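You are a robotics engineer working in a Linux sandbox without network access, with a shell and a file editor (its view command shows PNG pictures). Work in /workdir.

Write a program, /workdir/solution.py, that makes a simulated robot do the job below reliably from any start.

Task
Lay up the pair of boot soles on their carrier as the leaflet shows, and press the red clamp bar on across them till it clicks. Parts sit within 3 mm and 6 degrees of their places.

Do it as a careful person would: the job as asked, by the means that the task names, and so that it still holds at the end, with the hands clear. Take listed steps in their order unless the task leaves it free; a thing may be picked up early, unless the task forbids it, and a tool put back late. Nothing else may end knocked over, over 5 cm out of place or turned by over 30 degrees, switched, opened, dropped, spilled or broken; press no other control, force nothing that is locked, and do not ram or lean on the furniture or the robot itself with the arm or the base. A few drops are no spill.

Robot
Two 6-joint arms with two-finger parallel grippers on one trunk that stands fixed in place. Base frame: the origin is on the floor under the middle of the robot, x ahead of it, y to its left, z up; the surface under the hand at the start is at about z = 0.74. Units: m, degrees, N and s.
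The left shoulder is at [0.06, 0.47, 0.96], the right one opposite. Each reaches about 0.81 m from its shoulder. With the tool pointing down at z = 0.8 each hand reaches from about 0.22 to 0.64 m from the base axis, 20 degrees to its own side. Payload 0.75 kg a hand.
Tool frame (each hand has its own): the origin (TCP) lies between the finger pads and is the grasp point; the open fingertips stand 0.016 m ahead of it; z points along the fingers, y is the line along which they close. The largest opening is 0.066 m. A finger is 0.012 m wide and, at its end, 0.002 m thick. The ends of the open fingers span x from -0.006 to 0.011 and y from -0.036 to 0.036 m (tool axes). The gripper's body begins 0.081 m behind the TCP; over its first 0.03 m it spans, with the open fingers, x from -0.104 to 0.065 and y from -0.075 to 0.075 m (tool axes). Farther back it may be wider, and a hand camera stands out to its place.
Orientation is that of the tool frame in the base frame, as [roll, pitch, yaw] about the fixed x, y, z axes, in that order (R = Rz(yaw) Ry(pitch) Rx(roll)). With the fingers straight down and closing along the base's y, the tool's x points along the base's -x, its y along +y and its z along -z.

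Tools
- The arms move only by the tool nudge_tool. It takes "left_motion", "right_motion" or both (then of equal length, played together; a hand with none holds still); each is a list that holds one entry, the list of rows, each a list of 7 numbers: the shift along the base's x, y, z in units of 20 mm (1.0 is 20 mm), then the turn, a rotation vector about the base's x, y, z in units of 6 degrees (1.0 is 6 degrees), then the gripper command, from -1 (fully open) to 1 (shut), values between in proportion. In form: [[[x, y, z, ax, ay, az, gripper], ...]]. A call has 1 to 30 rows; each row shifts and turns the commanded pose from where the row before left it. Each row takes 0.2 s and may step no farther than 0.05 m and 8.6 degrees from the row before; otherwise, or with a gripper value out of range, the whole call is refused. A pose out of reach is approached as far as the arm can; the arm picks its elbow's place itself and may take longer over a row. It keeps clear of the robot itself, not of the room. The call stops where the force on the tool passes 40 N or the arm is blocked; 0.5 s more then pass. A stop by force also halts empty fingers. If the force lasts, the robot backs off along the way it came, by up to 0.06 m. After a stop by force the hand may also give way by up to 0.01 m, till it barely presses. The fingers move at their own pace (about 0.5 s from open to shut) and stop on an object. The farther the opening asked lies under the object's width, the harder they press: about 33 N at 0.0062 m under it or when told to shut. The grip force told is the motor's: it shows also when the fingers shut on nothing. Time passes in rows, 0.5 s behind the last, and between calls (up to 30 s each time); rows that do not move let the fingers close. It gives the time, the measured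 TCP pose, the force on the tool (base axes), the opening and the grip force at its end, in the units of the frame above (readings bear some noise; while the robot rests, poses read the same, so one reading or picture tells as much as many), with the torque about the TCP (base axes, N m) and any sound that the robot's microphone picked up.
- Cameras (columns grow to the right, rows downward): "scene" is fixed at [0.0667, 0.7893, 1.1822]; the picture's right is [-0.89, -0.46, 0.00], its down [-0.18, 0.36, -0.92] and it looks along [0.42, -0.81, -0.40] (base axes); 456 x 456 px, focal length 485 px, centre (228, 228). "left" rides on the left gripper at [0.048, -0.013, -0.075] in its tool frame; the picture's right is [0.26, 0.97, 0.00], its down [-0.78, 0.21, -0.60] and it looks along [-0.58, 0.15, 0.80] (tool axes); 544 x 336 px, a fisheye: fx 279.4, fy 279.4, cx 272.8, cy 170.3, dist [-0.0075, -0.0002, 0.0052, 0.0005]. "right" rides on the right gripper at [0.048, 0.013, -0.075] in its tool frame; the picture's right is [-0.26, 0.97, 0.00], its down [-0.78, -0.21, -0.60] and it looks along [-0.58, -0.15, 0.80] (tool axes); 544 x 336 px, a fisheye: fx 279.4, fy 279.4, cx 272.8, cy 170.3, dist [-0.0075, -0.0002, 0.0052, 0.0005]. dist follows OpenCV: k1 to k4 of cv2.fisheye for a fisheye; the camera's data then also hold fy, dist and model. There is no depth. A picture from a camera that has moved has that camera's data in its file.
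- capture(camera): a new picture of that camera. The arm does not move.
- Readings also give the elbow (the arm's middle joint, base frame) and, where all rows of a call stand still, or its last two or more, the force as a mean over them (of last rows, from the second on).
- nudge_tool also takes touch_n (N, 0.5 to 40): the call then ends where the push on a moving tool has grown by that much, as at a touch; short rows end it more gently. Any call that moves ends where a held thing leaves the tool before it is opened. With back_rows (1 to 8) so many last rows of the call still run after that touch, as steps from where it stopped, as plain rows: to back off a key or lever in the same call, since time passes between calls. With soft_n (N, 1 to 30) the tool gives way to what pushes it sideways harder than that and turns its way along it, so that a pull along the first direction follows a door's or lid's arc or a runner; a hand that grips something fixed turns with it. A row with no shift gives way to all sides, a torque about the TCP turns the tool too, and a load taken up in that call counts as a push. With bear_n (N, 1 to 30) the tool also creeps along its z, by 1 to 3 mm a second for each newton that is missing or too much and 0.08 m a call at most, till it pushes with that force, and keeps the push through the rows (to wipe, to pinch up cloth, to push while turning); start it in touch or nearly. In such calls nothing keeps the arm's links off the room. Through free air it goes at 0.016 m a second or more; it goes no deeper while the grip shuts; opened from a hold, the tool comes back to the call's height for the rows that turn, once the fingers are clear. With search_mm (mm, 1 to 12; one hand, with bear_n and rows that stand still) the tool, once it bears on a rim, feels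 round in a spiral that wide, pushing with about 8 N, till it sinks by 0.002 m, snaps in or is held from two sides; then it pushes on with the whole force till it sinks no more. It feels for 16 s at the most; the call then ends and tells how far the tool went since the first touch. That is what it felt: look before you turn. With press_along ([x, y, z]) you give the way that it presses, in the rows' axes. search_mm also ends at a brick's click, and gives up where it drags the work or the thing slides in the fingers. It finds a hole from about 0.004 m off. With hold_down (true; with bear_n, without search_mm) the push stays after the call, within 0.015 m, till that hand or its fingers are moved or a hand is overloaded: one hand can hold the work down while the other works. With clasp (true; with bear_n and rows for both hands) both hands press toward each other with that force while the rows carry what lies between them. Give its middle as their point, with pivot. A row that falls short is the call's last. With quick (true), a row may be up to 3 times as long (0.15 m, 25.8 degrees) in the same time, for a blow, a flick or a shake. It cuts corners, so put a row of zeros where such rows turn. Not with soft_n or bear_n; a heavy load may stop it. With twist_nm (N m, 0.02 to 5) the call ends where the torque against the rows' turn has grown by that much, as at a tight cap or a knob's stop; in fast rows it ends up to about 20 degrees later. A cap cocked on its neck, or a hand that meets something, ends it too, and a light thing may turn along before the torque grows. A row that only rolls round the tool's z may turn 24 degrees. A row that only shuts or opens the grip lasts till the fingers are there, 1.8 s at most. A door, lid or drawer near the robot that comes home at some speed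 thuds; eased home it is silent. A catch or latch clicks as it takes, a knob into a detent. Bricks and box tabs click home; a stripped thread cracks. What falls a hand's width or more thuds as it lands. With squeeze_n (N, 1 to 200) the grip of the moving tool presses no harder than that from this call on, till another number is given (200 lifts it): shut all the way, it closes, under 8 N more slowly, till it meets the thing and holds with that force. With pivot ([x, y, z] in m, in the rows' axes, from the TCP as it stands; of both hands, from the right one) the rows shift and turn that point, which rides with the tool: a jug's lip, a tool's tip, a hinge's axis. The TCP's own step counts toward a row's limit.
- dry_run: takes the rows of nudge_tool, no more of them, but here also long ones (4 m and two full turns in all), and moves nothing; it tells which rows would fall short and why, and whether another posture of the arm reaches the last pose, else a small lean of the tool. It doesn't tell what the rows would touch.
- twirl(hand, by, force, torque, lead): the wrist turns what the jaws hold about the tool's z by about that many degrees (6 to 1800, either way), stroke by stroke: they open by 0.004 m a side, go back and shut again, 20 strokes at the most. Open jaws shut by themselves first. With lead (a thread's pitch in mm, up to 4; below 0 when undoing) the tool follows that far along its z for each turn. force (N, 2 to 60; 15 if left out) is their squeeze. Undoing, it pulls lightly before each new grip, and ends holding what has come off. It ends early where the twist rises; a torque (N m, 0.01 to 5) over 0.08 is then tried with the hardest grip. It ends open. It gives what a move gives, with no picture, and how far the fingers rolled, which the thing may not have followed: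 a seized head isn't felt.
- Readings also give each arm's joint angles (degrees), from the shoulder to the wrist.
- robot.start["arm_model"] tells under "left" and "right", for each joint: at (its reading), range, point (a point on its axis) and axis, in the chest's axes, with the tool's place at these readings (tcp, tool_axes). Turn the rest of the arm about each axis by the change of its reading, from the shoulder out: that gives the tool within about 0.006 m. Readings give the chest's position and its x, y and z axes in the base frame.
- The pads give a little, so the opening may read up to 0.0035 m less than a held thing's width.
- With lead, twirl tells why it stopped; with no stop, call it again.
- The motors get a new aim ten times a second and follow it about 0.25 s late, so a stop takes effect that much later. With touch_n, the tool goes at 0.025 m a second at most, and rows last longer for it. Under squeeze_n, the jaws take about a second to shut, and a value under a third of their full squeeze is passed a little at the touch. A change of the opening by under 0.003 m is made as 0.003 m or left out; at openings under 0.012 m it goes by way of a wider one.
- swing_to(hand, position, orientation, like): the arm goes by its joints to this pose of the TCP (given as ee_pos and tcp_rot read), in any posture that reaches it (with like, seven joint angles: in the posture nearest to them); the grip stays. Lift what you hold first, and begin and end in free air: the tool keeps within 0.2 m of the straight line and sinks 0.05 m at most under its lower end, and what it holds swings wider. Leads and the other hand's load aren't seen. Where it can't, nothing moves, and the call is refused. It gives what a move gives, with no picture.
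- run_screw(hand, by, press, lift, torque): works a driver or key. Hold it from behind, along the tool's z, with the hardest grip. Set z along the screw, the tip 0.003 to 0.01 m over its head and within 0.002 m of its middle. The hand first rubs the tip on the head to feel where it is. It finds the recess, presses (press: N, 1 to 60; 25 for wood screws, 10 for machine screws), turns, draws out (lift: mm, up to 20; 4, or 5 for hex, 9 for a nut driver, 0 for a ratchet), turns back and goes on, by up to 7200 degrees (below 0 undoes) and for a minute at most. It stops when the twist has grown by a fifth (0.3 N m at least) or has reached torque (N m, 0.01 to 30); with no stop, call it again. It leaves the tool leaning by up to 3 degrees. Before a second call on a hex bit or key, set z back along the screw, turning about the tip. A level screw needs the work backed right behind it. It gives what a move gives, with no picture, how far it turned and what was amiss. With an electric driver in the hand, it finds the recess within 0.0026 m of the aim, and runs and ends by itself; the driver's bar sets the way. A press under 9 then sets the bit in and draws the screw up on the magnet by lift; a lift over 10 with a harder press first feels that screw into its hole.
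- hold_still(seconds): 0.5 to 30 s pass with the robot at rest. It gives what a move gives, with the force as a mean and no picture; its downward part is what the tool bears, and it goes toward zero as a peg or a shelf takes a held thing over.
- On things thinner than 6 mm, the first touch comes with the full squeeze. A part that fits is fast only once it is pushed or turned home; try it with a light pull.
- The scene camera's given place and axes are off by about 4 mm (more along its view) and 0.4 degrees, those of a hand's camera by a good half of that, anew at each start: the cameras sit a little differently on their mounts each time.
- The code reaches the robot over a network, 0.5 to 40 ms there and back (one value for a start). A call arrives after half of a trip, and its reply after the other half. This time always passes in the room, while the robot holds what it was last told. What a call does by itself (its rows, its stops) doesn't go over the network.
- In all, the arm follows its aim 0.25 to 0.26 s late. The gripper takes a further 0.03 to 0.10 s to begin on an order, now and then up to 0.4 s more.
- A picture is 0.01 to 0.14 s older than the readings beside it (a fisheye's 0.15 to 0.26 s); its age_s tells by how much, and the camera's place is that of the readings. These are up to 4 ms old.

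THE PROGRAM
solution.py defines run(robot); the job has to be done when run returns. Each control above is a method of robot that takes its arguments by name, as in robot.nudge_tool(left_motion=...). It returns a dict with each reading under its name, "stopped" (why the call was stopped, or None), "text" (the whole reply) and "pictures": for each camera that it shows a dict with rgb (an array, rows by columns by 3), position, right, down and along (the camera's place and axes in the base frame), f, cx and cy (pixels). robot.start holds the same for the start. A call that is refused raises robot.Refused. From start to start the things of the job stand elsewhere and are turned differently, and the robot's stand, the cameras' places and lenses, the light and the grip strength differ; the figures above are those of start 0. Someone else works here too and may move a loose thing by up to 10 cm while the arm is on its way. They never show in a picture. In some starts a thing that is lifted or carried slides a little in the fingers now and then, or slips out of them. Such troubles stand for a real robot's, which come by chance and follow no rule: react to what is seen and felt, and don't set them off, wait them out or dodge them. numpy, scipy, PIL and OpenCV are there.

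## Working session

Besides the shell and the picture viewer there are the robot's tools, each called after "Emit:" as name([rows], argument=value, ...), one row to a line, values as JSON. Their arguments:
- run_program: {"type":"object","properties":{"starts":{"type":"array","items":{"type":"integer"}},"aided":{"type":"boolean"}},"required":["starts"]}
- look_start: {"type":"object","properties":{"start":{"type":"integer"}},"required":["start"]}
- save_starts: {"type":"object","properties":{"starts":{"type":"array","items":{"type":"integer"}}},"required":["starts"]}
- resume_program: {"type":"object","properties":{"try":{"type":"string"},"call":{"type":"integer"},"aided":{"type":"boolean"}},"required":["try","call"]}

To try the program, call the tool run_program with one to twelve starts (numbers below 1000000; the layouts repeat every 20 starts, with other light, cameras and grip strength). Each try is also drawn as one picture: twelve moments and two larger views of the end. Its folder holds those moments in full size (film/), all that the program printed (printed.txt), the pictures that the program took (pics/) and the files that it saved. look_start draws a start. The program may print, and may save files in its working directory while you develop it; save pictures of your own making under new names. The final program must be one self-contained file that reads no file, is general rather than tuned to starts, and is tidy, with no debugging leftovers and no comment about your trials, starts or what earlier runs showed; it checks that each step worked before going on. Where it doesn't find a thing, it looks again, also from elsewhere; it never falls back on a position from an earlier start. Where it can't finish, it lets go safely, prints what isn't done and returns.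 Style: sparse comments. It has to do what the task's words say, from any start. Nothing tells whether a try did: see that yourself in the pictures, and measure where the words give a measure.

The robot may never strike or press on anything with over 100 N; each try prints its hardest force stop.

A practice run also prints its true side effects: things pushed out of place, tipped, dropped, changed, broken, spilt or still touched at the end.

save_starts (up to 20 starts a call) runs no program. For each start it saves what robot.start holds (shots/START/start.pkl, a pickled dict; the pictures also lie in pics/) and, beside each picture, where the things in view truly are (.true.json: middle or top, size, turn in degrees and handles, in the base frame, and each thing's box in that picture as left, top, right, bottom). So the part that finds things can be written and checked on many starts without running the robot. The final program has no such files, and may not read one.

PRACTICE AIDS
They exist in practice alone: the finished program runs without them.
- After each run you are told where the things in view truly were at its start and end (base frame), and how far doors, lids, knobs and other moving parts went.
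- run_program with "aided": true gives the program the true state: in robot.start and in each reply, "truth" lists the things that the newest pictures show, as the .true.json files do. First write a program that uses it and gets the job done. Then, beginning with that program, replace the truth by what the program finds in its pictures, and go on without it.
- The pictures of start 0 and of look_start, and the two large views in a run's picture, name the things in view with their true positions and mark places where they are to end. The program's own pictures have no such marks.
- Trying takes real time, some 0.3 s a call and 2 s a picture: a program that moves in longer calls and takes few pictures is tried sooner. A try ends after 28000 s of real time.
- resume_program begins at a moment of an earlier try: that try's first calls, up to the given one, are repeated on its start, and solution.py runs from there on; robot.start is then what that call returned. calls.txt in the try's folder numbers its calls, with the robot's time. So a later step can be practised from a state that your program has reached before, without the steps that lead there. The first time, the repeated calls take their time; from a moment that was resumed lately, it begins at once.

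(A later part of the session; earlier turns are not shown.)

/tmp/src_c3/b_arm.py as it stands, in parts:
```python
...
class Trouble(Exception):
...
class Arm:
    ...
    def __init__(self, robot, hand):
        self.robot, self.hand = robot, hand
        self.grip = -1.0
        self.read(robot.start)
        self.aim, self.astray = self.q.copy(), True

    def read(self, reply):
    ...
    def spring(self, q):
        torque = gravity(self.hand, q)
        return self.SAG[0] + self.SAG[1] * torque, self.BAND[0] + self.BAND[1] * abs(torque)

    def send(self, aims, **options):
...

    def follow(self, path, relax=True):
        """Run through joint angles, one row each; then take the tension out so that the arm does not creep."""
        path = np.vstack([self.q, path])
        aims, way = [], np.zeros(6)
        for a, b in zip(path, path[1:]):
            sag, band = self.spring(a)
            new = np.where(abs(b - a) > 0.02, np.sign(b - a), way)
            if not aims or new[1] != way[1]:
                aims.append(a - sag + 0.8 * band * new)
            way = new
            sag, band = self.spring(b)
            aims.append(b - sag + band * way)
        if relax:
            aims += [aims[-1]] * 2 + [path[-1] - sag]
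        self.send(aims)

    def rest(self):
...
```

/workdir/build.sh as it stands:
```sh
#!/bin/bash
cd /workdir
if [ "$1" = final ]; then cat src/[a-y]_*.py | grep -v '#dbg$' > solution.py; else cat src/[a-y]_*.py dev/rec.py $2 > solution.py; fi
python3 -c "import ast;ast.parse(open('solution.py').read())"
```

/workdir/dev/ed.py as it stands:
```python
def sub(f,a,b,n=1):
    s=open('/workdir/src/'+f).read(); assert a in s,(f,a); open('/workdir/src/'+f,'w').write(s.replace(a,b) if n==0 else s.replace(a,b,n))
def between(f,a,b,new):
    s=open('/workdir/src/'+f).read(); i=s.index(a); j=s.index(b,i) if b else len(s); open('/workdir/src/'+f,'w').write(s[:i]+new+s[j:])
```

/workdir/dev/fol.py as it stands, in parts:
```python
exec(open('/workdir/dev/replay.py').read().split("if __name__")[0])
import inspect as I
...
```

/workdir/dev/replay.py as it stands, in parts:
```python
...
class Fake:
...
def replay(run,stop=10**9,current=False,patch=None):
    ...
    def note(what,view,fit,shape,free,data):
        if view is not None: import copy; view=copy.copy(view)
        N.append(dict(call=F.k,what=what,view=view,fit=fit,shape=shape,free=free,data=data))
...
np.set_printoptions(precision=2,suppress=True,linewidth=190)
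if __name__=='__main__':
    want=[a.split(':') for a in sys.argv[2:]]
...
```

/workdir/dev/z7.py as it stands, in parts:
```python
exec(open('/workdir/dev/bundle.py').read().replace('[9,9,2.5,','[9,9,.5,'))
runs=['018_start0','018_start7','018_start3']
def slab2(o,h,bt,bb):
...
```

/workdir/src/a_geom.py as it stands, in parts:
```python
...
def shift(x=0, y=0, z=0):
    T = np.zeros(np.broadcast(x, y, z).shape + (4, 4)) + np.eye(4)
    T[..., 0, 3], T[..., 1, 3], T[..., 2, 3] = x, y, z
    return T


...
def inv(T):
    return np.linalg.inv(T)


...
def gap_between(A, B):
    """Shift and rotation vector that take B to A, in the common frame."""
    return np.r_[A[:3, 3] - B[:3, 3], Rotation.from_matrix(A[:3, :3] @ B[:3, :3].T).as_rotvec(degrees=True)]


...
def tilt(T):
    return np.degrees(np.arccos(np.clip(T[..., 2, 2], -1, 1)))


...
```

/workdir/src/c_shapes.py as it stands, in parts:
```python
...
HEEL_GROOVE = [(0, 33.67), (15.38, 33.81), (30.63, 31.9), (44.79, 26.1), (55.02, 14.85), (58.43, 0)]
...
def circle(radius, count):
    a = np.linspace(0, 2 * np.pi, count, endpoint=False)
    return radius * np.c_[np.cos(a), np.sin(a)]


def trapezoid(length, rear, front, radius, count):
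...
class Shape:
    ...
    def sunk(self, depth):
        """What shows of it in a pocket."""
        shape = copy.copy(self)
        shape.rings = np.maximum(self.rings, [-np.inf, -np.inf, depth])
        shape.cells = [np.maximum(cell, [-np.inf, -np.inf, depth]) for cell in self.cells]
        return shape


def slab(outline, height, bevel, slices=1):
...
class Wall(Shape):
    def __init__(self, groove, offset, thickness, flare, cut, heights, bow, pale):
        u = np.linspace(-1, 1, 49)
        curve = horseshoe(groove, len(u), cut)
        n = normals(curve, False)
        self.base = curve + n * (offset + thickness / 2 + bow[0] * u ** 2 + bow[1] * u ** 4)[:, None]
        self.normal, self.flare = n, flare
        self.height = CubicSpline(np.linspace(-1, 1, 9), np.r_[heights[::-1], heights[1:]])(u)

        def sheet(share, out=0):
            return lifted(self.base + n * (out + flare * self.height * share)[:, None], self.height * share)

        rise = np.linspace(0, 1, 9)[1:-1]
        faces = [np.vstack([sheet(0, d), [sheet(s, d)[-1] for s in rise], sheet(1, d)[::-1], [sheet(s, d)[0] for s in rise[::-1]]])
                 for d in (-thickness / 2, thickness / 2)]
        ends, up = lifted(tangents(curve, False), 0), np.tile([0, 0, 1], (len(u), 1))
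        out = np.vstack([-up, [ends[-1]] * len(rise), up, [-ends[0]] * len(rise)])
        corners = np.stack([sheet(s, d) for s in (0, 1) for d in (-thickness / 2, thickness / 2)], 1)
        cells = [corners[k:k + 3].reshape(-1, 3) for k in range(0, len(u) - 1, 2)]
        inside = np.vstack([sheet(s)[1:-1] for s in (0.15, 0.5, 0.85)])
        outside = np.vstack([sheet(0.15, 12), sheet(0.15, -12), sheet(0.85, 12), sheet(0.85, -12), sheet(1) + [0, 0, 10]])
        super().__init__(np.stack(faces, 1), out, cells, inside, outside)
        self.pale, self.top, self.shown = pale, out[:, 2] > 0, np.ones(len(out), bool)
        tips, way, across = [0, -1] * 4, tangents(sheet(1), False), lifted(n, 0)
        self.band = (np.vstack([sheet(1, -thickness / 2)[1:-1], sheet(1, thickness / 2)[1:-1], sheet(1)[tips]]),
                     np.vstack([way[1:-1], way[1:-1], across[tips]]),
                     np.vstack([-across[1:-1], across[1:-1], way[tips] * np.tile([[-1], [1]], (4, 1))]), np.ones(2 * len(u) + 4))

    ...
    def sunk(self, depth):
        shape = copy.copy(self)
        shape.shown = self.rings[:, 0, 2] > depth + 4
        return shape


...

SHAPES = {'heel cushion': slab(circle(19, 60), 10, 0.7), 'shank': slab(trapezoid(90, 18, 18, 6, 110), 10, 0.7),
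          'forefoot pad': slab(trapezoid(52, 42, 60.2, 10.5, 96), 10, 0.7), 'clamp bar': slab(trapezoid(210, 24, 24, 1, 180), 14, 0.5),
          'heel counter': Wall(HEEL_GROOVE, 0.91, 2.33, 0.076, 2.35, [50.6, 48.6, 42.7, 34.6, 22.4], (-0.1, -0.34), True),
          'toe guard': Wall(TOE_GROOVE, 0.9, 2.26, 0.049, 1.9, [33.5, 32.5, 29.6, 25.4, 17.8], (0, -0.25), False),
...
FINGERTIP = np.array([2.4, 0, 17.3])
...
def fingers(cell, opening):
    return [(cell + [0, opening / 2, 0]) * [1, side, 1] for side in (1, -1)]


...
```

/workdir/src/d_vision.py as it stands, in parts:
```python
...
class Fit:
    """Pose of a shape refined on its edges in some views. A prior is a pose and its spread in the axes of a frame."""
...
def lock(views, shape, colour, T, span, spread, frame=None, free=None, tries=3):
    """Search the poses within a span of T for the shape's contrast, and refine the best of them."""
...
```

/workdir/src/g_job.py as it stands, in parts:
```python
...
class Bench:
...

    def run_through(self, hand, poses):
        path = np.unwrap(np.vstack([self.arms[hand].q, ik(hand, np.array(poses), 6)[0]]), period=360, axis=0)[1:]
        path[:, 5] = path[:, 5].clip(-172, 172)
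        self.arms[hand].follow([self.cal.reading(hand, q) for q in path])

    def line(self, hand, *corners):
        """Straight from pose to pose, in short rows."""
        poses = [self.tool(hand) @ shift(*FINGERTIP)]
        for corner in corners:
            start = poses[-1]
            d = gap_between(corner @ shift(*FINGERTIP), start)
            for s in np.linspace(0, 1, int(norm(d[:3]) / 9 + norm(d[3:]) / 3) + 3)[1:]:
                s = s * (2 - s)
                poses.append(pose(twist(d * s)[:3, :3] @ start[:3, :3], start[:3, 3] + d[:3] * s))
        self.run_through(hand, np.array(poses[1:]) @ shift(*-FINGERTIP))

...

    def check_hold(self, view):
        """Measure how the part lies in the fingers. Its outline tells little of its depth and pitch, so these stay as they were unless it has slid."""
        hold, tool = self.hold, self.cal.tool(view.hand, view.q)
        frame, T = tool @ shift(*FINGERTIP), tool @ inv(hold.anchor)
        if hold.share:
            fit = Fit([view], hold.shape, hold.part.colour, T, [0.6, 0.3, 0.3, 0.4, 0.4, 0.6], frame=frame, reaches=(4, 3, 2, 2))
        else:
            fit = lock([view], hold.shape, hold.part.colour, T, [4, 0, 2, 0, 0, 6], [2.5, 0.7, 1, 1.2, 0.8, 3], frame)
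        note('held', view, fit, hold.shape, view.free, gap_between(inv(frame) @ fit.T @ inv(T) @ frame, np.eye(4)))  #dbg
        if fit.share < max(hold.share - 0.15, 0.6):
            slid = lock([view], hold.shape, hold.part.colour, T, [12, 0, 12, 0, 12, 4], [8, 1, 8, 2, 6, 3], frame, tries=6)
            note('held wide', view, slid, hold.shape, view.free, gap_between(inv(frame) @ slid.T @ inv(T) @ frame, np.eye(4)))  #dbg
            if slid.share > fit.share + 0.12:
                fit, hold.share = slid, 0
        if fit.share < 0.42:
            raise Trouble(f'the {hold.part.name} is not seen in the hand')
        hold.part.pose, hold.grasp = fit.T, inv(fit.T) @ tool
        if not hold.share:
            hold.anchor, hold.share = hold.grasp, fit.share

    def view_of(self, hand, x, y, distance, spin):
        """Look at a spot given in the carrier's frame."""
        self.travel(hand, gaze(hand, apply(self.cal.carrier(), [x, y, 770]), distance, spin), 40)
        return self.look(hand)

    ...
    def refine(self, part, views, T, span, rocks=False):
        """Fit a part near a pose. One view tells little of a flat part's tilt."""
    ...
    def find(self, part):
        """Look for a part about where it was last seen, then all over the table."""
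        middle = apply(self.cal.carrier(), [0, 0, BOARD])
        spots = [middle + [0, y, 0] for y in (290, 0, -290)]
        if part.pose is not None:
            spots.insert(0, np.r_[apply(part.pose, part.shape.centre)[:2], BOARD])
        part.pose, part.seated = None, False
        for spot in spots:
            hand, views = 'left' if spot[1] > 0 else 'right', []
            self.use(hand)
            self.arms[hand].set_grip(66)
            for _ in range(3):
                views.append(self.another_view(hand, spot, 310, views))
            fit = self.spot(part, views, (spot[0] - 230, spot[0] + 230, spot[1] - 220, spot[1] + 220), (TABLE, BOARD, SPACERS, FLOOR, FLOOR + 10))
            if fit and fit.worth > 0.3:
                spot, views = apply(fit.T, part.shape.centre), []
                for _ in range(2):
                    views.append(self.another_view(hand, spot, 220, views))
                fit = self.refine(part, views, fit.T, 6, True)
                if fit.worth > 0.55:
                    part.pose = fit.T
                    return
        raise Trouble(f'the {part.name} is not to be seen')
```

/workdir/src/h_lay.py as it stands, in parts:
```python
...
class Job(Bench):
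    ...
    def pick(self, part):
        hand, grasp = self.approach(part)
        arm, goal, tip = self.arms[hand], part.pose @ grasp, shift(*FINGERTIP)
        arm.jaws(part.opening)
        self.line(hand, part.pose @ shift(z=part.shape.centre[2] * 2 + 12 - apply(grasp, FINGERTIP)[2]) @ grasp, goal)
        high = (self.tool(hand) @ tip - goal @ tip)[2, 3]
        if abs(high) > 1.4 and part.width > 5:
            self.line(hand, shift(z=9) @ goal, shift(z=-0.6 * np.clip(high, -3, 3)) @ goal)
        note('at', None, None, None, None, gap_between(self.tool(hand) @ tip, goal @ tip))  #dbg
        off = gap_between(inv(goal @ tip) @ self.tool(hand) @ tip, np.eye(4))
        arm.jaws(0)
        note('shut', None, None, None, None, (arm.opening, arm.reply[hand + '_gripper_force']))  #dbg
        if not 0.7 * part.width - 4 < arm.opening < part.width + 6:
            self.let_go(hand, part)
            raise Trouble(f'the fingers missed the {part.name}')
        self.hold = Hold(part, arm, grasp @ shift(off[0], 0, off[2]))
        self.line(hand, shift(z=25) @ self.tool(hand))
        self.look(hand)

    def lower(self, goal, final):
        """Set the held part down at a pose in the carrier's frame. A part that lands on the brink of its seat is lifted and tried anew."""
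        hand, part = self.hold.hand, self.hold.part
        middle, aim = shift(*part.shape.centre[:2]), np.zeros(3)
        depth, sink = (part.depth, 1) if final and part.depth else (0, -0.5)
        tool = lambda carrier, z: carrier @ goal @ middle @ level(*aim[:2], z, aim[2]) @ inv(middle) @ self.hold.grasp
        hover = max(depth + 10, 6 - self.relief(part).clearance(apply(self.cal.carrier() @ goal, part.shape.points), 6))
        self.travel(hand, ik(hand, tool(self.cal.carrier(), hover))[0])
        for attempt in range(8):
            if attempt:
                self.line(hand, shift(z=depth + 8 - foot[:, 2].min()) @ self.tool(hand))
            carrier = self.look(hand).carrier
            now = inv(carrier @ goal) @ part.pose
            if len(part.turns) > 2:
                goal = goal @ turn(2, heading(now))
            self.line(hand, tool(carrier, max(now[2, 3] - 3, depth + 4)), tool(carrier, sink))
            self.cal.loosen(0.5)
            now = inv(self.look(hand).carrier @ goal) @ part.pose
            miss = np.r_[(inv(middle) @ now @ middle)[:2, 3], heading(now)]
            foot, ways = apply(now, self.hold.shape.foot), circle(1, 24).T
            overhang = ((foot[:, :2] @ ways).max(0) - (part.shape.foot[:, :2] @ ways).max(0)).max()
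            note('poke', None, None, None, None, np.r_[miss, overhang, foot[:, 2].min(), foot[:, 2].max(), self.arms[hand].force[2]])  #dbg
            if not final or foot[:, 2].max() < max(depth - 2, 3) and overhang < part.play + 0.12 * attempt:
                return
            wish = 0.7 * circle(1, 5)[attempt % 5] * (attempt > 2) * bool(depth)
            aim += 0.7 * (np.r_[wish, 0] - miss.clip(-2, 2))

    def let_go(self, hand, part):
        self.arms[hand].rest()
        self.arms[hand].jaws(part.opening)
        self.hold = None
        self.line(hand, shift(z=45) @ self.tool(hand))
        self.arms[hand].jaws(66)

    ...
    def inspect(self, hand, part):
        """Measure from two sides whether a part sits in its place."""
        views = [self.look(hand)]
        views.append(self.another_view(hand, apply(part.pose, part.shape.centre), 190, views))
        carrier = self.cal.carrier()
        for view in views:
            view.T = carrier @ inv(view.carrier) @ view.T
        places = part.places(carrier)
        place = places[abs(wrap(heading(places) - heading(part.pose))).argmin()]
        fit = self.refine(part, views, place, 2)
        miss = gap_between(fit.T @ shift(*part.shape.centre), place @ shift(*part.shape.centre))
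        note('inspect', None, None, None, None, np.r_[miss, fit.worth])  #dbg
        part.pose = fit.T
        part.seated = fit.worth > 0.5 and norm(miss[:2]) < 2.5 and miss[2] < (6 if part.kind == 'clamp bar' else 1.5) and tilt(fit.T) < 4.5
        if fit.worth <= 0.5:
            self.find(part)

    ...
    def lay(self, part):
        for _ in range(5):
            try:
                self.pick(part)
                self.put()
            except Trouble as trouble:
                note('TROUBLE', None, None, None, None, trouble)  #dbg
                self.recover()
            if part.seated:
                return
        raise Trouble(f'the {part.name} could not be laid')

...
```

View /workdir/v/a.png

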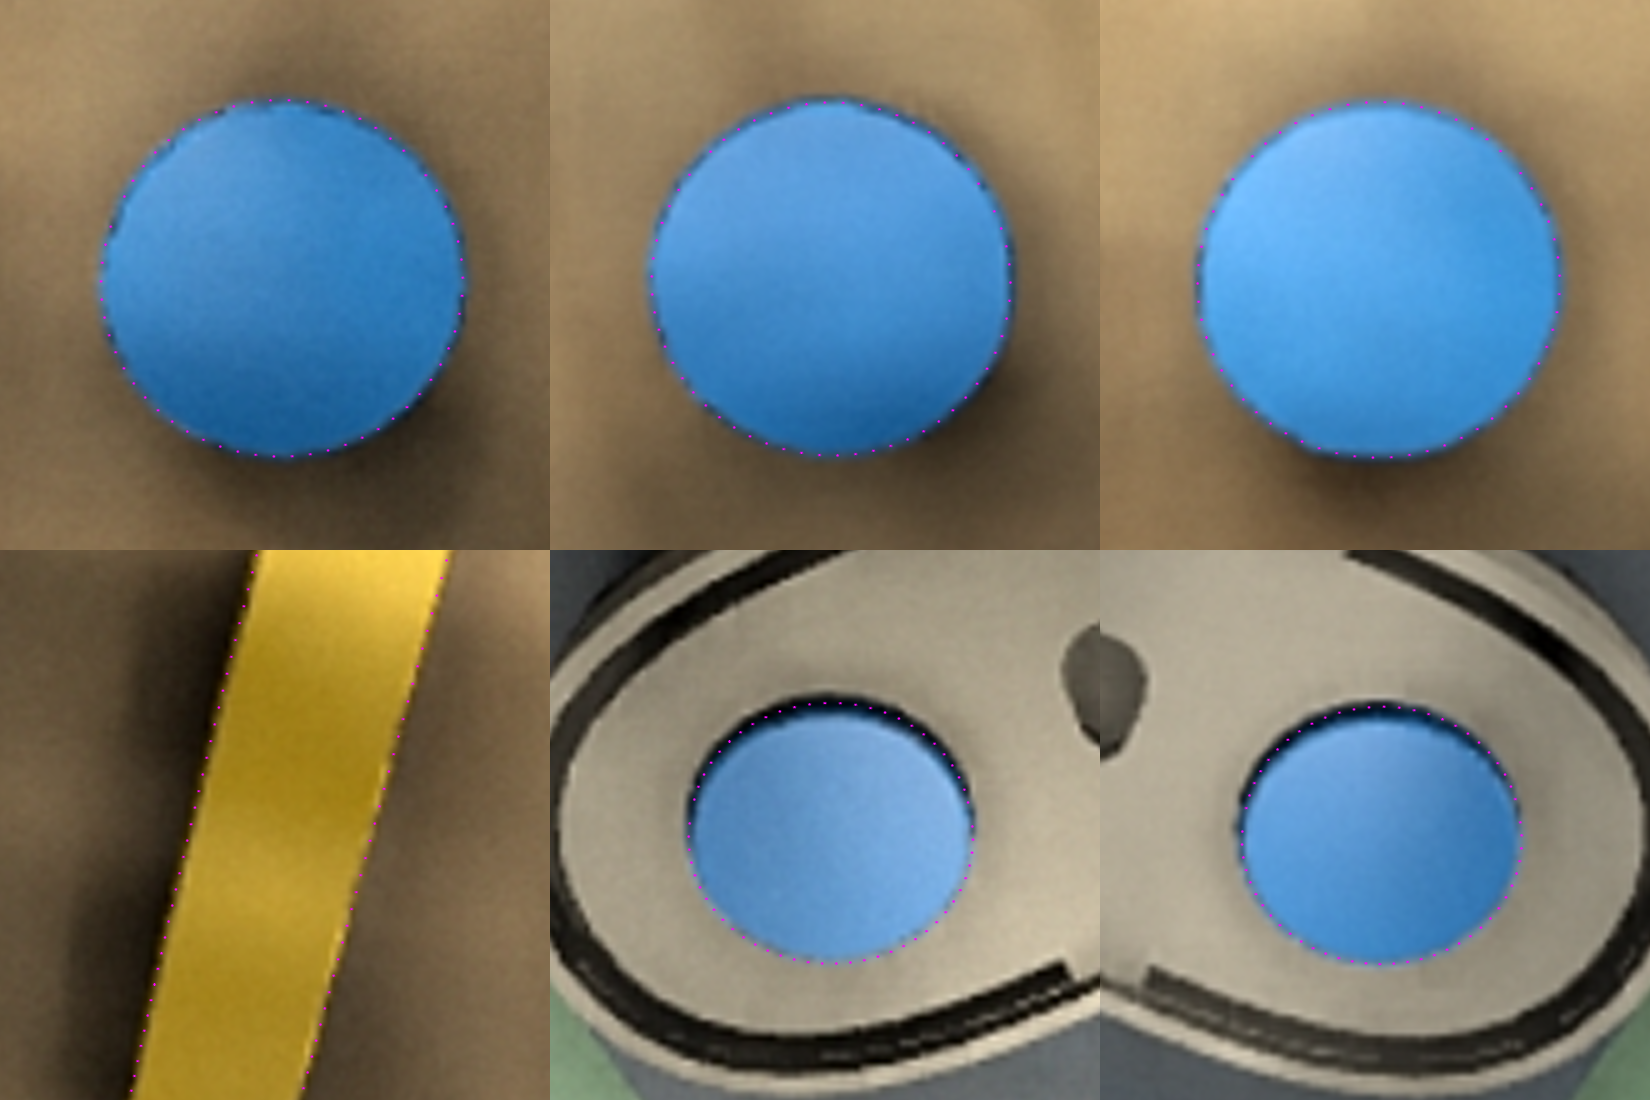

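```bash
cd /workdir; python3 - <<'E'
exec(open('/workdir/dev/ed.py').read())
sub('c_shapes.py','slab(circle(19, 60), 10, 0.7)','slab(circle(18.5, 60), 10, 0.7)')
sub('c_shapes.py','trapezoid(90, 18, 18, 6, 110)','trapezoid(89.3, 17.4, 17.4, 5.8, 110)')
sub('c_shapes.py','trapezoid(52, 42, 60.2, 10.5, 96)','trapezoid(51.4, 41.5, 59.5, 10.2, 96)')
sub('c_shapes.py','Wall(HEEL_GROOVE, 0.91, 2.33, 0.076, 2.35, [50.6, 48.6, 42.7, 34.6, 22.4], (-0.1, -0.34), True)','Wall(HEEL_GROOVE, 0.89, 2.2, 0.071, 2.1, [52.9, 50.9, 45, 36.6, 25], (0.1, -0.72), True)')
sub('c_shapes.py','''        self.pale, self.top''','''        self.rings = np.maximum(self.rings, [-np.inf, -np.inf, 2 * pale])
        self.pale, self.top''')
# learning of the sag
sub('b_arm.py','''        self.grip = -1.0
''','''        self.grip, self.trim = -1.0, np.zeros(6)
''')
sub('b_arm.py','self.SAG[0] + self.SAG[1] * torque,','self.SAG[0] + self.SAG[1] * torque + self.trim,')
sub('b_arm.py','def follow(self, path, relax=True):','def follow(self, path, free):')
sub('b_arm.py','''so that the arm does not creep."""''','''so that the arm does not creep. Free moves show the sag."""''')
sub('b_arm.py','''        if relax:
            aims += [aims[-1]] * 2 + [path[-1] - sag]
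        self.send(aims)
''','''        self.send(aims + [aims[-1]] * 2 + [path[-1] - sag])
        if free:
            self.trim += 0.25 * (self.q - path[-1]).clip(-0.5, 0.5) * (np.ptp(path, axis=0) > 1)
''')
sub('g_job.py','def run_through(self, hand, poses):','def run_through(self, hand, poses, free=True):')
sub('g_job.py','for q in path])','for q in path], free)')
sub('g_job.py','def line(self, hand, *corners):','def line(self, hand, *corners, free=False):')
sub('g_job.py','np.array(poses[1:]) @ shift(*-FINGERTIP))','np.array(poses[1:]) @ shift(*-FINGERTIP), free)')
sub('h_lay.py','@ grasp, goal)','@ grasp, goal, free=True)')
sub('h_lay.py','self.line(hand, shift(z=25) @ self.tool(hand))','self.line(hand, shift(z=25) @ self.tool(hand), free=True)')
sub('h_lay.py','self.line(hand, shift(z=45) @ self.tool(hand))','self.line(hand, shift(z=45) @ self.tool(hand), free=True)')
sub('h_lay.py','(part.depth, 1) if final','(part.depth, 2) if final')
sub('h_lay.py','max(depth - 2, 3)','max(depth - 1.2, 3)')
sub('h_lay.py',"(6 if part.kind == 'clamp bar' else 1.5) and tilt(fit.T) < 4.5","{'clamp bar': 6, 'toe guard': 3, 'insole': 2.5}.get(part.kind, 1.6) and tilt(fit.T) < 3.5")
between('g_job.py','    def check_hold','    def view_of','''    def check_hold(self, view):
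        """Measure how the part lies in the fingers. Its outline tells little of its depth, so that stays as it was unless the part has slid."""
        hold, tool = self.hold, self.cal.tool(view.hand, view.q)
        part, frame, anchor = hold.part, tool @ shift(*FINGERTIP), tool @ inv(hold.anchor)
        pitch = 0.4 if part.kind in ('heel cushion', 'forefoot pad') else 2.5
        if hold.share:
            top = hold.shape.sunk(6) if part.width < 5 else hold.shape
            fit = Fit([view], top, part.colour, tool @ inv(hold.grasp), [0.6, 0.3, 0.3, 0.4, pitch, 0.6], anchor, frame, reaches=(5, 4, 3, 2, 2))
        else:
            fit = lock([view], hold.shape, part.colour, anchor, [4, 0, 2, 0, 0, 8], [2.5, 0.7, 1, 1.2, min(2 * pitch, 1.5), 4], frame)
        note('held', view, fit, hold.shape, view.free, gap_between(inv(frame) @ fit.T @ inv(anchor) @ frame, np.eye(4)))  #dbg
        if fit.share < max(hold.share - 0.15, 0.6):
            slid = lock([view], hold.shape, part.colour, anchor, [12, 0, 12, 0, 12 * (pitch > 1), 4], [8, 1, 8, 1.5, 3 * pitch, 3], frame, tries=6)
            note('held wide', view, slid, hold.shape, view.free, gap_between(inv(frame) @ slid.T @ inv(anchor) @ frame, np.eye(4)))  #dbg
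            if slid.share > max(fit.share + 0.12, 0.68):
                fit, hold.share = slid, 0
        if fit.share < 0.5:
            raise Trouble(f'the {part.name} is not seen in the hand')
        part.pose, hold.grasp = fit.T, inv(fit.T) @ tool
        if not hold.share:
            hold.anchor, hold.share = hold.grasp, fit.share

''')
sub('g_job.py','''                fit = self.refine(part, views, fit.T, 6, True)
''','''                flat, aslant = (self.refine(part, views, fit.T, 6, rocks) for rocks in (False, True))
                fit = aslant if aslant.worth > flat.worth + 0.15 else flat
''')
E
./build.sh dev; cat > dev/z8.py <<'E'
exec(open('/workdir/dev/replay.py').read().split("if __name__")[0])
G,N=replay('018_start7',56,current=True)
for n in N[-12:]: print(n['call'],n['what'],n['fit'] and round(n['fit'].share,2),n['data'])
E
python3 dev/z8.py
```

```text
diverged at 44 capture nudge_tool
36 right shank 0.96 [-0.52  1.18 -0.04 -0.34 -0.29  4.4   0.96]
36 right forefoot pad 0.95 [-0.6   2.22  0.56 -0.03 -0.31 -0.11  0.95]
36 right forefoot pad 0.72 [ 0.02  0.66  1.33  0.28 -0.52  7.92  0.72]
36 right heel counter 0.88 [ 0.57  0.09 -0.85  0.06 -0.49  1.67  0.88]
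36 right toe guard 0.96 [-0.52  2.07 -0.86 -1.39  6.47 -3.84  0.96]
36 left insole 0.95 [ 0.98  0.07  0.68  2.34 -0.28 -0.28  0.95]
36 clamp bar 0.96 [ 1.64 -3.39 -1.77 -0.33  0.21 -0.27  0.96]
36 clamp bar 0.9 [ 7.57 -3.33 -1.71 -0.3   0.01 -0.2   0.9 ]
37 plan None ('left heel cushion', 'left', np.float64(0.1), 10)
39 left heel cushion 0.83 [-3.01 -6.43 -1.54  0.18  0.1   0.01  0.83]
42 at None [ 0.57 -0.37 -4.07  0.04  0.14 -0.31]
43 shut None (35.2, 32.8)
```

```bash
cd /workdir; cat >> dev/rec.py <<'E'
_lay=Job.lay
def lay(s,part):
    try: _lay(s,part)
    except Trouble as t: note('SKIP',None,None,None,None,t)
Job.lay=lay
E
sed -i 's/for _ in range(5):\n            try/X/' src/h_lay.py; python3 - <<'E'
exec(open('/workdir/dev/ed.py').read())
sub('h_lay.py','for _ in range(5):\n            try','for _ in range(3):\n            try')
E
./build.sh dev
```

```text
(no output)
```

Emit:
run_program(starts=[0,7,3,14,5,8], aided=true)

```text
start 0: the program ran to its end; ended at 893 s after 440 calls; force stops 0; side effects: none; picture: runs/019_start0/film.png
truly, at the start (base frame, m): sole carrier middle [0.488, 0.0, 0.769], turned -90.0 degrees; heel counter middle [0.35, 0.213, 0.775], turned 71.0 degrees; toe guard middle [0.613, 0.208, 0.766], turned -90.0 degrees; heel cushion middle [0.442, 0.195, 0.754], turned -113.0 degrees; nylon shank middle [0.478, 0.278, 0.754], turned -90.0 degrees; forefoot pad middle [0.533, 0.2, 0.754], turned -90.0 degrees; left insole middle [0.48, -0.39, 0.763], turned -87.0 degrees; heel counter middle [0.334, -0.235, 0.775], turned -85.0 degrees; toe guard middle [0.617, -0.225, 0.766], turned -69.0 degrees; heel cushion middle [0.438, -0.243, 0.754], turned 78.0 degrees; nylon shank middle [0.392,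 -0.327, 0.754], turned -104.0 degrees; forefoot pad middle [0.515, -0.208, 0.754], turned -87.0 degrees; right insole middle [0.487, 0.379, 0.763], turned -90.0 degrees; clamp bar middle [0.485, -0.462, 0.756], turned -177.0 degrees; sole parts board middle [0.477, -0.32, 0.75], turned -87.0 degrees; sole parts board middle [0.488, 0.29, 0.75], turned -90.0 degrees
truly, at the end (base frame, m): sole carrier middle [0.495, -0.009, 0.769], turned -93.0 degrees; heel counter middle [0.381, 0.071, 0.798], turned -94.0 degrees; toe guard middle [0.644, 0.035, 0.769], turned -102.0 degrees; heel cushion middle [0.395, 0.07, 0.777], turned -116.0 degrees; nylon shank middle [0.477, 0.066, 0.777], turned -95.0 degrees; forefoot pad middle [0.567, 0.051, 0.777], turned -100.0 degrees; left insole middle [0.468, 0.035, 0.784], turned -4.0 degrees; heel counter middle [0.374, -0.077, 0.798], turned -93.0 degrees; toe guard middle [0.608, -0.074, 0.789], turned -87.0 degrees; heel cushion middle [0.387, -0.077, 0.777], turned 76.0 degrees; nylon shank middle [0.469, -0.081, 0.777], turned -91.0 degrees; forefoot pad middle [0.561, -0.076, 0.777], turned -86.0 degrees; right insole middle [0.487, 0.379, 0.763], turned -90.0 degrees; clamp bar middle [0.495, -0.009, 0.796], turned 87.0 degrees; sole parts board middle [0.488, 0.29, 0.75], turned -90.0 degrees; sole parts board middle [0.477, -0.321, 0.75], turned -87.0 degrees

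start 7: the program ran to its end; ended at 906 s after 432 calls; force stops 0; side effects: none; picture: runs/019_start7/film.png
truly, at the start (base frame, m): sole carrier middle [0.438, 0.0, 0.769], turned -90.0 degrees; heel counter middle [0.318, 0.205, 0.775], turned -90.0 degrees; toe guard middle [0.563, 0.208, 0.766], turned -90.0 degrees; heel cushion middle [0.408, 0.195, 0.754], turned -90.0 degrees; nylon shank middle [0.471, 0.276, 0.754], turned 84.0 degrees; forefoot pad middle [0.483, 0.2, 0.754], turned -90.0 degrees; left insole middle [0.437, -0.379, 0.763], turned -90.0 degrees; heel counter middle [0.324, -0.237, 0.775], turned -78.0 degrees; toe guard middle [0.616, -0.232, 0.764], turned 47.0 degrees; heel cushion middle [0.408, -0.195, 0.754], turned -90.0 degrees; nylon shank middle [0.458, -0.261, 0.754], turned 85.0 degrees; forefoot pad middle [0.483, -0.2, 0.754], turned -90.0 degrees; right insole middle [0.437, 0.379, 0.763], turned -90.0 degrees; clamp bar middle [0.438, -0.452, 0.756], turned -180.0 degrees; sole parts board middle [0.438, 0.29, 0.75], turned -90.0 degrees; sole parts board middle [0.438, -0.31, 0.75], turned -90.0 degrees
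truly, at the end (base frame, m): sole carrier middle [0.441, 0.004, 0.769], turned -91.0 degrees; heel counter middle [0.324, 0.079, 0.798], turned -91.0 degrees; toe guard middle [0.558, 0.061, 0.789], turned -98.0 degrees; left insole middle [0.441, 0.069, 0.784], turned -90.0 degrees; heel counter middle [0.322, -0.07, 0.798], turned -90.0 degrees; toe guard middle [0.365, -0.196, 0.766], turned -61.0 degrees; nylon shank middle [0.418, -0.071, 0.777], turned -88.0 degrees; forefoot pad middle [0.509, -0.061, 0.777], turned -84.0 degrees; right insole middle [0.44, -0.062, 0.784], turned -91.0 degrees; clamp bar middle [0.441, 0.004, 0.794], turned 90.0 degrees; sole parts board middle [0.438, 0.29, 0.75], turned -90.0 degrees; sole parts board middle [0.438, -0.31, 0.75], turned -90.0 degrees; polishing cloth middle [0.721, 0.388, 0.761], its own corners [[0.674, 0.344, 0.745], [0.721, 0.298, 0.745], [0.779, 0.433, 0.745], [0.659, 0.402, 0.752]], 22% lying open; rag tray middle [0.723, 0.365, 0.757], turned -90.0 degrees

start 3: the program ran to its end; ended at 1239 s after 610 calls; force stops 0; side effects: none; picture: runs/019_start3/film.png
truly, at the start (base frame, m): sole carrier middle [0.488, 0.1, 0.769], turned -90.0 degrees; heel counter middle [0.342, 0.3, 0.775], turned -149.0 degrees; toe guard middle [0.632, 0.324, 0.766], turned -73.0 degrees; heel cushion middle [0.449, 0.28, 0.754], turned 79.0 degrees; nylon shank middle [0.494, 0.377, 0.754], turned 117.0 degrees; forefoot pad middle [0.533, 0.3, 0.754], turned -90.0 degrees; left insole middle [0.487, -0.279, 0.763], turned -90.0 degrees; heel counter middle [0.377, -0.15, 0.775], turned -178.0 degrees; toe guard middle [0.613, -0.108, 0.766], turned -90.0 degrees; heel cushion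 middle [0.43, -0.077, 0.754], turned -42.0 degrees; nylon shank middle [0.652, -0.22, 0.754], turned 172.0 degrees; forefoot pad middle [0.533, -0.1, 0.754], turned -90.0 degrees; right insole middle [0.487, 0.479, 0.763], turned -90.0 degrees; clamp bar middle [0.5, -0.363, 0.756], turned -1.0 degrees; sole parts board middle [0.488, -0.21, 0.75], turned -90.0 degrees; sole parts board middle [0.488, 0.39, 0.75], turned -90.0 degrees
truly, at the end (base frame, m): sole carrier middle [0.491, 0.111, 0.769], turned -90.0 degrees; heel counter middle [0.373, 0.185, 0.798], turned -91.0 degrees; toe guard middle [0.607, 0.17, 0.789], turned -96.0 degrees; left insole middle [0.49, 0.175, 0.784], turned -90.0 degrees; heel counter middle [0.374, 0.036, 0.798], turned -90.0 degrees; toe guard middle [0.608, 0.052, 0.789], turned -83.0 degrees; right insole middle [0.491, 0.045, 0.784], turned -90.0 degrees; clamp bar middle [0.491, 0.111, 0.794], turned 89.0 degrees; sole parts board middle [0.488, 0.395, 0.75], turned -91.0 degrees; sole parts board middle [0.488, -0.21, 0.75], turned -90.0 degrees; polishing cloth middle [0.771, 0.488, 0.761], its own corners [[0.724, 0.444, 0.745], [0.771, 0.398, 0.745], [0.829, 0.533, 0.745], [0.709, 0.502, 0.752]], 22% lying open; rag tray middle [0.773, 0.465, 0.757], turned -90.0 degrees; sole leaflet middle [0.811, 0.116, 0.873], turned -84.0 degrees

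start 14: the program ran to its end; ended at 1457 s after 721 calls; force stops 0; side effects: none; picture: runs/019_start14/film.png
truly, at the start (base frame, m): sole carrier middle [0.488, -0.1, 0.769], turned -90.0 degrees; heel counter middle [0.326, 0.162, 0.775], turned 117.0 degrees; toe guard middle [0.636, 0.115, 0.766], turned -94.0 degrees; heel cushion middle [0.458, 0.095, 0.754], turned -90.0 degrees; nylon shank middle [0.491, 0.174, 0.754], turned 120.0 degrees; forefoot pad middle [0.533, 0.1, 0.754], turned -90.0 degrees; left insole middle [0.5, -0.498, 0.763], turned -85.0 degrees; heel counter middle [0.367, -0.334, 0.775], turned -85.0 degrees; toe guard middle [0.611, -0.317, 0.766], turned -85.0 degrees; heel cushion middle [0.437, -0.312, 0.754], turned -175.0 degrees; nylon shank middle [0.508, -0.39, 0.754], turned 114.0 degrees; forefoot pad middle [0.531, -0.316, 0.754], turned -85.0 degrees; right insole middle [0.487, 0.279, 0.763], turned -90.0 degrees; clamp bar middle [0.507, -0.571, 0.756], turned -175.0 degrees; sole parts board middle [0.495, -0.429, 0.75], turned -85.0 degrees; sole parts board middle [0.488, 0.19, 0.75], turned -90.0 degrees
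truly, at the end (base frame, m): sole carrier middle [0.489, -0.1, 0.769], turned -89.0 degrees; heel counter middle [0.371, -0.028, 0.798], turned -90.0 degrees; toe guard middle [0.604, -0.039, 0.795], turned -93.0 degrees; left insole middle [0.488, -0.036, 0.784], turned -89.0 degrees; heel counter middle [0.372, -0.176, 0.798], turned -88.0 degrees; toe guard middle [0.634, -0.155, 0.769], turned -84.0 degrees; heel cushion middle [0.386, -0.175, 0.777], turned -176.0 degrees; nylon shank middle [0.467, -0.175, 0.777], turned 93.0 degrees; forefoot pad middle [0.56, -0.164, 0.777], turned -82.0 degrees; right insole middle [0.491, -0.165, 0.784], turned -89.0 degrees; clamp bar middle [0.489, -0.1, 0.794], turned 91.0 degrees; sole parts board middle [0.488, 0.19, 0.75], turned -90.0 degrees; sole parts board middle [0.495, -0.429, 0.75], turned -85.0 degrees; polishing cloth middle [0.771, 0.288, 0.761], its own corners [[0.724, 0.244, 0.745], [0.771, 0.198, 0.745], [0.829, 0.333, 0.745], [0.709, 0.302, 0.752]], 22% lying open; rag tray middle [0.773, 0.265, 0.757], turned -90.0 degrees; sole leaflet middle [0.833, -0.09, 0.873], turned -76.0 degrees

start 5: the program ran to its end; ended at 945 s after 470 calls; force stops 0; side effects: none; picture: runs/019_start5/film.png
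truly, at the start (base frame, m): sole carrier middle [0.488, 0.05, 0.769], turned -90.0 degrees; heel counter middle [0.357, 0.295, 0.775], turned 6.0 degrees; toe guard middle [0.613, 0.258, 0.766], turned -90.0 degrees; heel cushion middle [0.458, 0.245, 0.754], turned -90.0 degrees; nylon shank middle [0.478, 0.328, 0.754], turned -90.0 degrees; forefoot pad middle [0.533, 0.25, 0.754], turned -90.0 degrees; left insole middle [0.488, -0.329, 0.763], turned -90.0 degrees; heel counter middle [0.324, -0.173, 0.774], turned 18.0 degrees; toe guard middle [0.661, -0.16, 0.764], turned -100.0 degrees; heel cushion middle [0.428, -0.14, 0.754], turned 110.0 degrees; nylon shank middle [0.436, -0.239, 0.754], turned -122.0 degrees; forefoot pad middle [0.533, -0.15, 0.754], turned -90.0 degrees; right insole middle [0.487, 0.429, 0.763], turned -90.0 degrees; clamp bar middle [0.488, -0.402, 0.756], turned -180.0 degrees; sole parts board middle [0.488, 0.34, 0.75], turned -90.0 degrees; sole parts board middle [0.488, -0.26, 0.75], turned -90.0 degrees
truly, at the end (base frame, m): sole carrier middle [0.492, 0.047, 0.769], turned -90.0 degrees; heel counter middle [0.374, 0.121, 0.798], turned -91.0 degrees; toe guard middle [0.609, 0.106, 0.789], turned -97.0 degrees; left insole middle [0.492, 0.112, 0.784], turned -90.0 degrees; heel counter middle [0.374, -0.027, 0.798], turned -90.0 degrees; toe guard middle [0.608, -0.012, 0.789], turned -83.0 degrees; right insole middle [0.492, -0.018, 0.784], turned -90.0 degrees; clamp bar middle [0.492, 0.047, 0.794], turned 90.0 degrees; sole parts board middle [0.488, 0.34, 0.75], turned -90.0 degrees; sole parts board middle [0.488, -0.26, 0.75], turned -90.0 degrees; polishing cloth middle [0.77, 0.438, 0.761], its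 own corners [[0.724, 0.395, 0.745], [0.77, 0.348, 0.745], [0.829, 0.483, 0.745], [0.709, 0.452, 0.752]], 22% lying open; rag tray middle [0.773, 0.415, 0.757], turned -90.0 degrees; sole leaflet middle [0.873, 0.078, 0.873], turned -92.0 degrees

start 8: the program ran to its end; ended at 1290 s after 629 calls; force stops 0; side effects: none; picture: runs/019_start8/film.png
truly, at the start (base frame, m): sole carrier middle [0.538, 0.0, 0.769], turned -90.0 degrees; heel counter middle [0.405, 0.237, 0.775], turned -18.0 degrees; toe guard middle [0.671, 0.215, 0.766], turned -90.0 degrees; heel cushion middle [0.514, 0.183, 0.754], turned -94.0 degrees; nylon shank middle [0.55, 0.271, 0.754], turned 105.0 degrees; forefoot pad middle [0.591, 0.207, 0.754], turned -90.0 degrees; left insole middle [0.581, -0.403, 0.763], turned -84.0 degrees; heel counter middle [0.443, -0.243, 0.775], turned -84.0 degrees; toe guard middle [0.687, -0.219, 0.766], turned -84.0 degrees; heel cushion middle [0.543, -0.21, 0.754], turned 23.0 degrees; nylon shank middle [0.482, -0.335, 0.754], turned 46.0 degrees; forefoot pad middle [0.606, -0.22, 0.754], turned -84.0 degrees; right insole middle [0.545, 0.386, 0.763], turned -90.0 degrees; clamp bar middle [0.59, -0.475, 0.756], turned -174.0 degrees; sole parts board middle [0.546, 0.297, 0.75], turned -90.0 degrees; sole parts board middle [0.574, -0.334, 0.75], turned -84.0 degrees
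truly, at the end (base frame, m): sole carrier middle [0.535, 0.014, 0.769], turned -90.0 degrees; heel counter middle [0.418, 0.09, 0.798], turned -90.0 degrees; toe guard middle [0.652, 0.073, 0.789], turned -96.0 degrees; nylon shank middle [0.553, 0.278, 0.754], turned 96.0 degrees; forefoot pad middle [0.604, 0.079, 0.777], turned -97.0 degrees; left insole middle [0.481, 0.233, 0.751], turned 91.0 degrees; heel counter middle [0.416, -0.058, 0.798], turned -90.0 degrees; toe guard middle [0.65, -0.044, 0.789], turned -82.0 degrees; heel cushion middle [0.43, -0.058, 0.777], turned 18.0 degrees; nylon shank middle [0.512, -0.059, 0.777], turned -88.0 degrees; forefoot pad middle [0.603, -0.05, 0.777], turned -82.0 degrees; right insole middle [0.479, -0.235, 0.751], turned -90.0 degrees; clamp bar middle [0.59, -0.475, 0.756], turned -174.0 degrees; sole parts board middle [0.546, 0.297, 0.75], turned -90.0 degrees; sole parts board middle [0.574, -0.334, 0.75], turned -84.0 degrees; polishing cloth middle [0.82, 0.388, 0.761], its own corners [[0.774, 0.345, 0.745], [0.821, 0.298, 0.745], [0.879, 0.433, 0.745], [0.759, 0.402, 0.752]], 22% lying open
```

```bash
cd /workdir; ls; wc -l src/*.py; ls tries 2>/dev/null | tail -20; cat dev/n.sh
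```

```text
build.sh
dev
kin0.py
pics
runs
shots
solution.py
src
start0
v
  134 src/a_geom.py
   89 src/b_arm.py
  213 src/c_shapes.py
  238 src/d_vision.py
   13 src/e_colour.py
  168 src/f_plan.py
  257 src/g_job.py
  172 src/h_lay.py
 1284 total
#!/bin/bash
# n.sh run [pattern] : condensed notes
grep -v ' carrier sh\| held sh\| shut \| put \| at  ' /workdir/runs/$1/notes.txt | awk -v a=${2:-37} -v b=${3:-9999} '$1+0>=a && $1+0<=b' | sed 's/ t[0-9]* / /; s/  */ /g; s/\[ /[/' | cut -c1-${4:-110}
```

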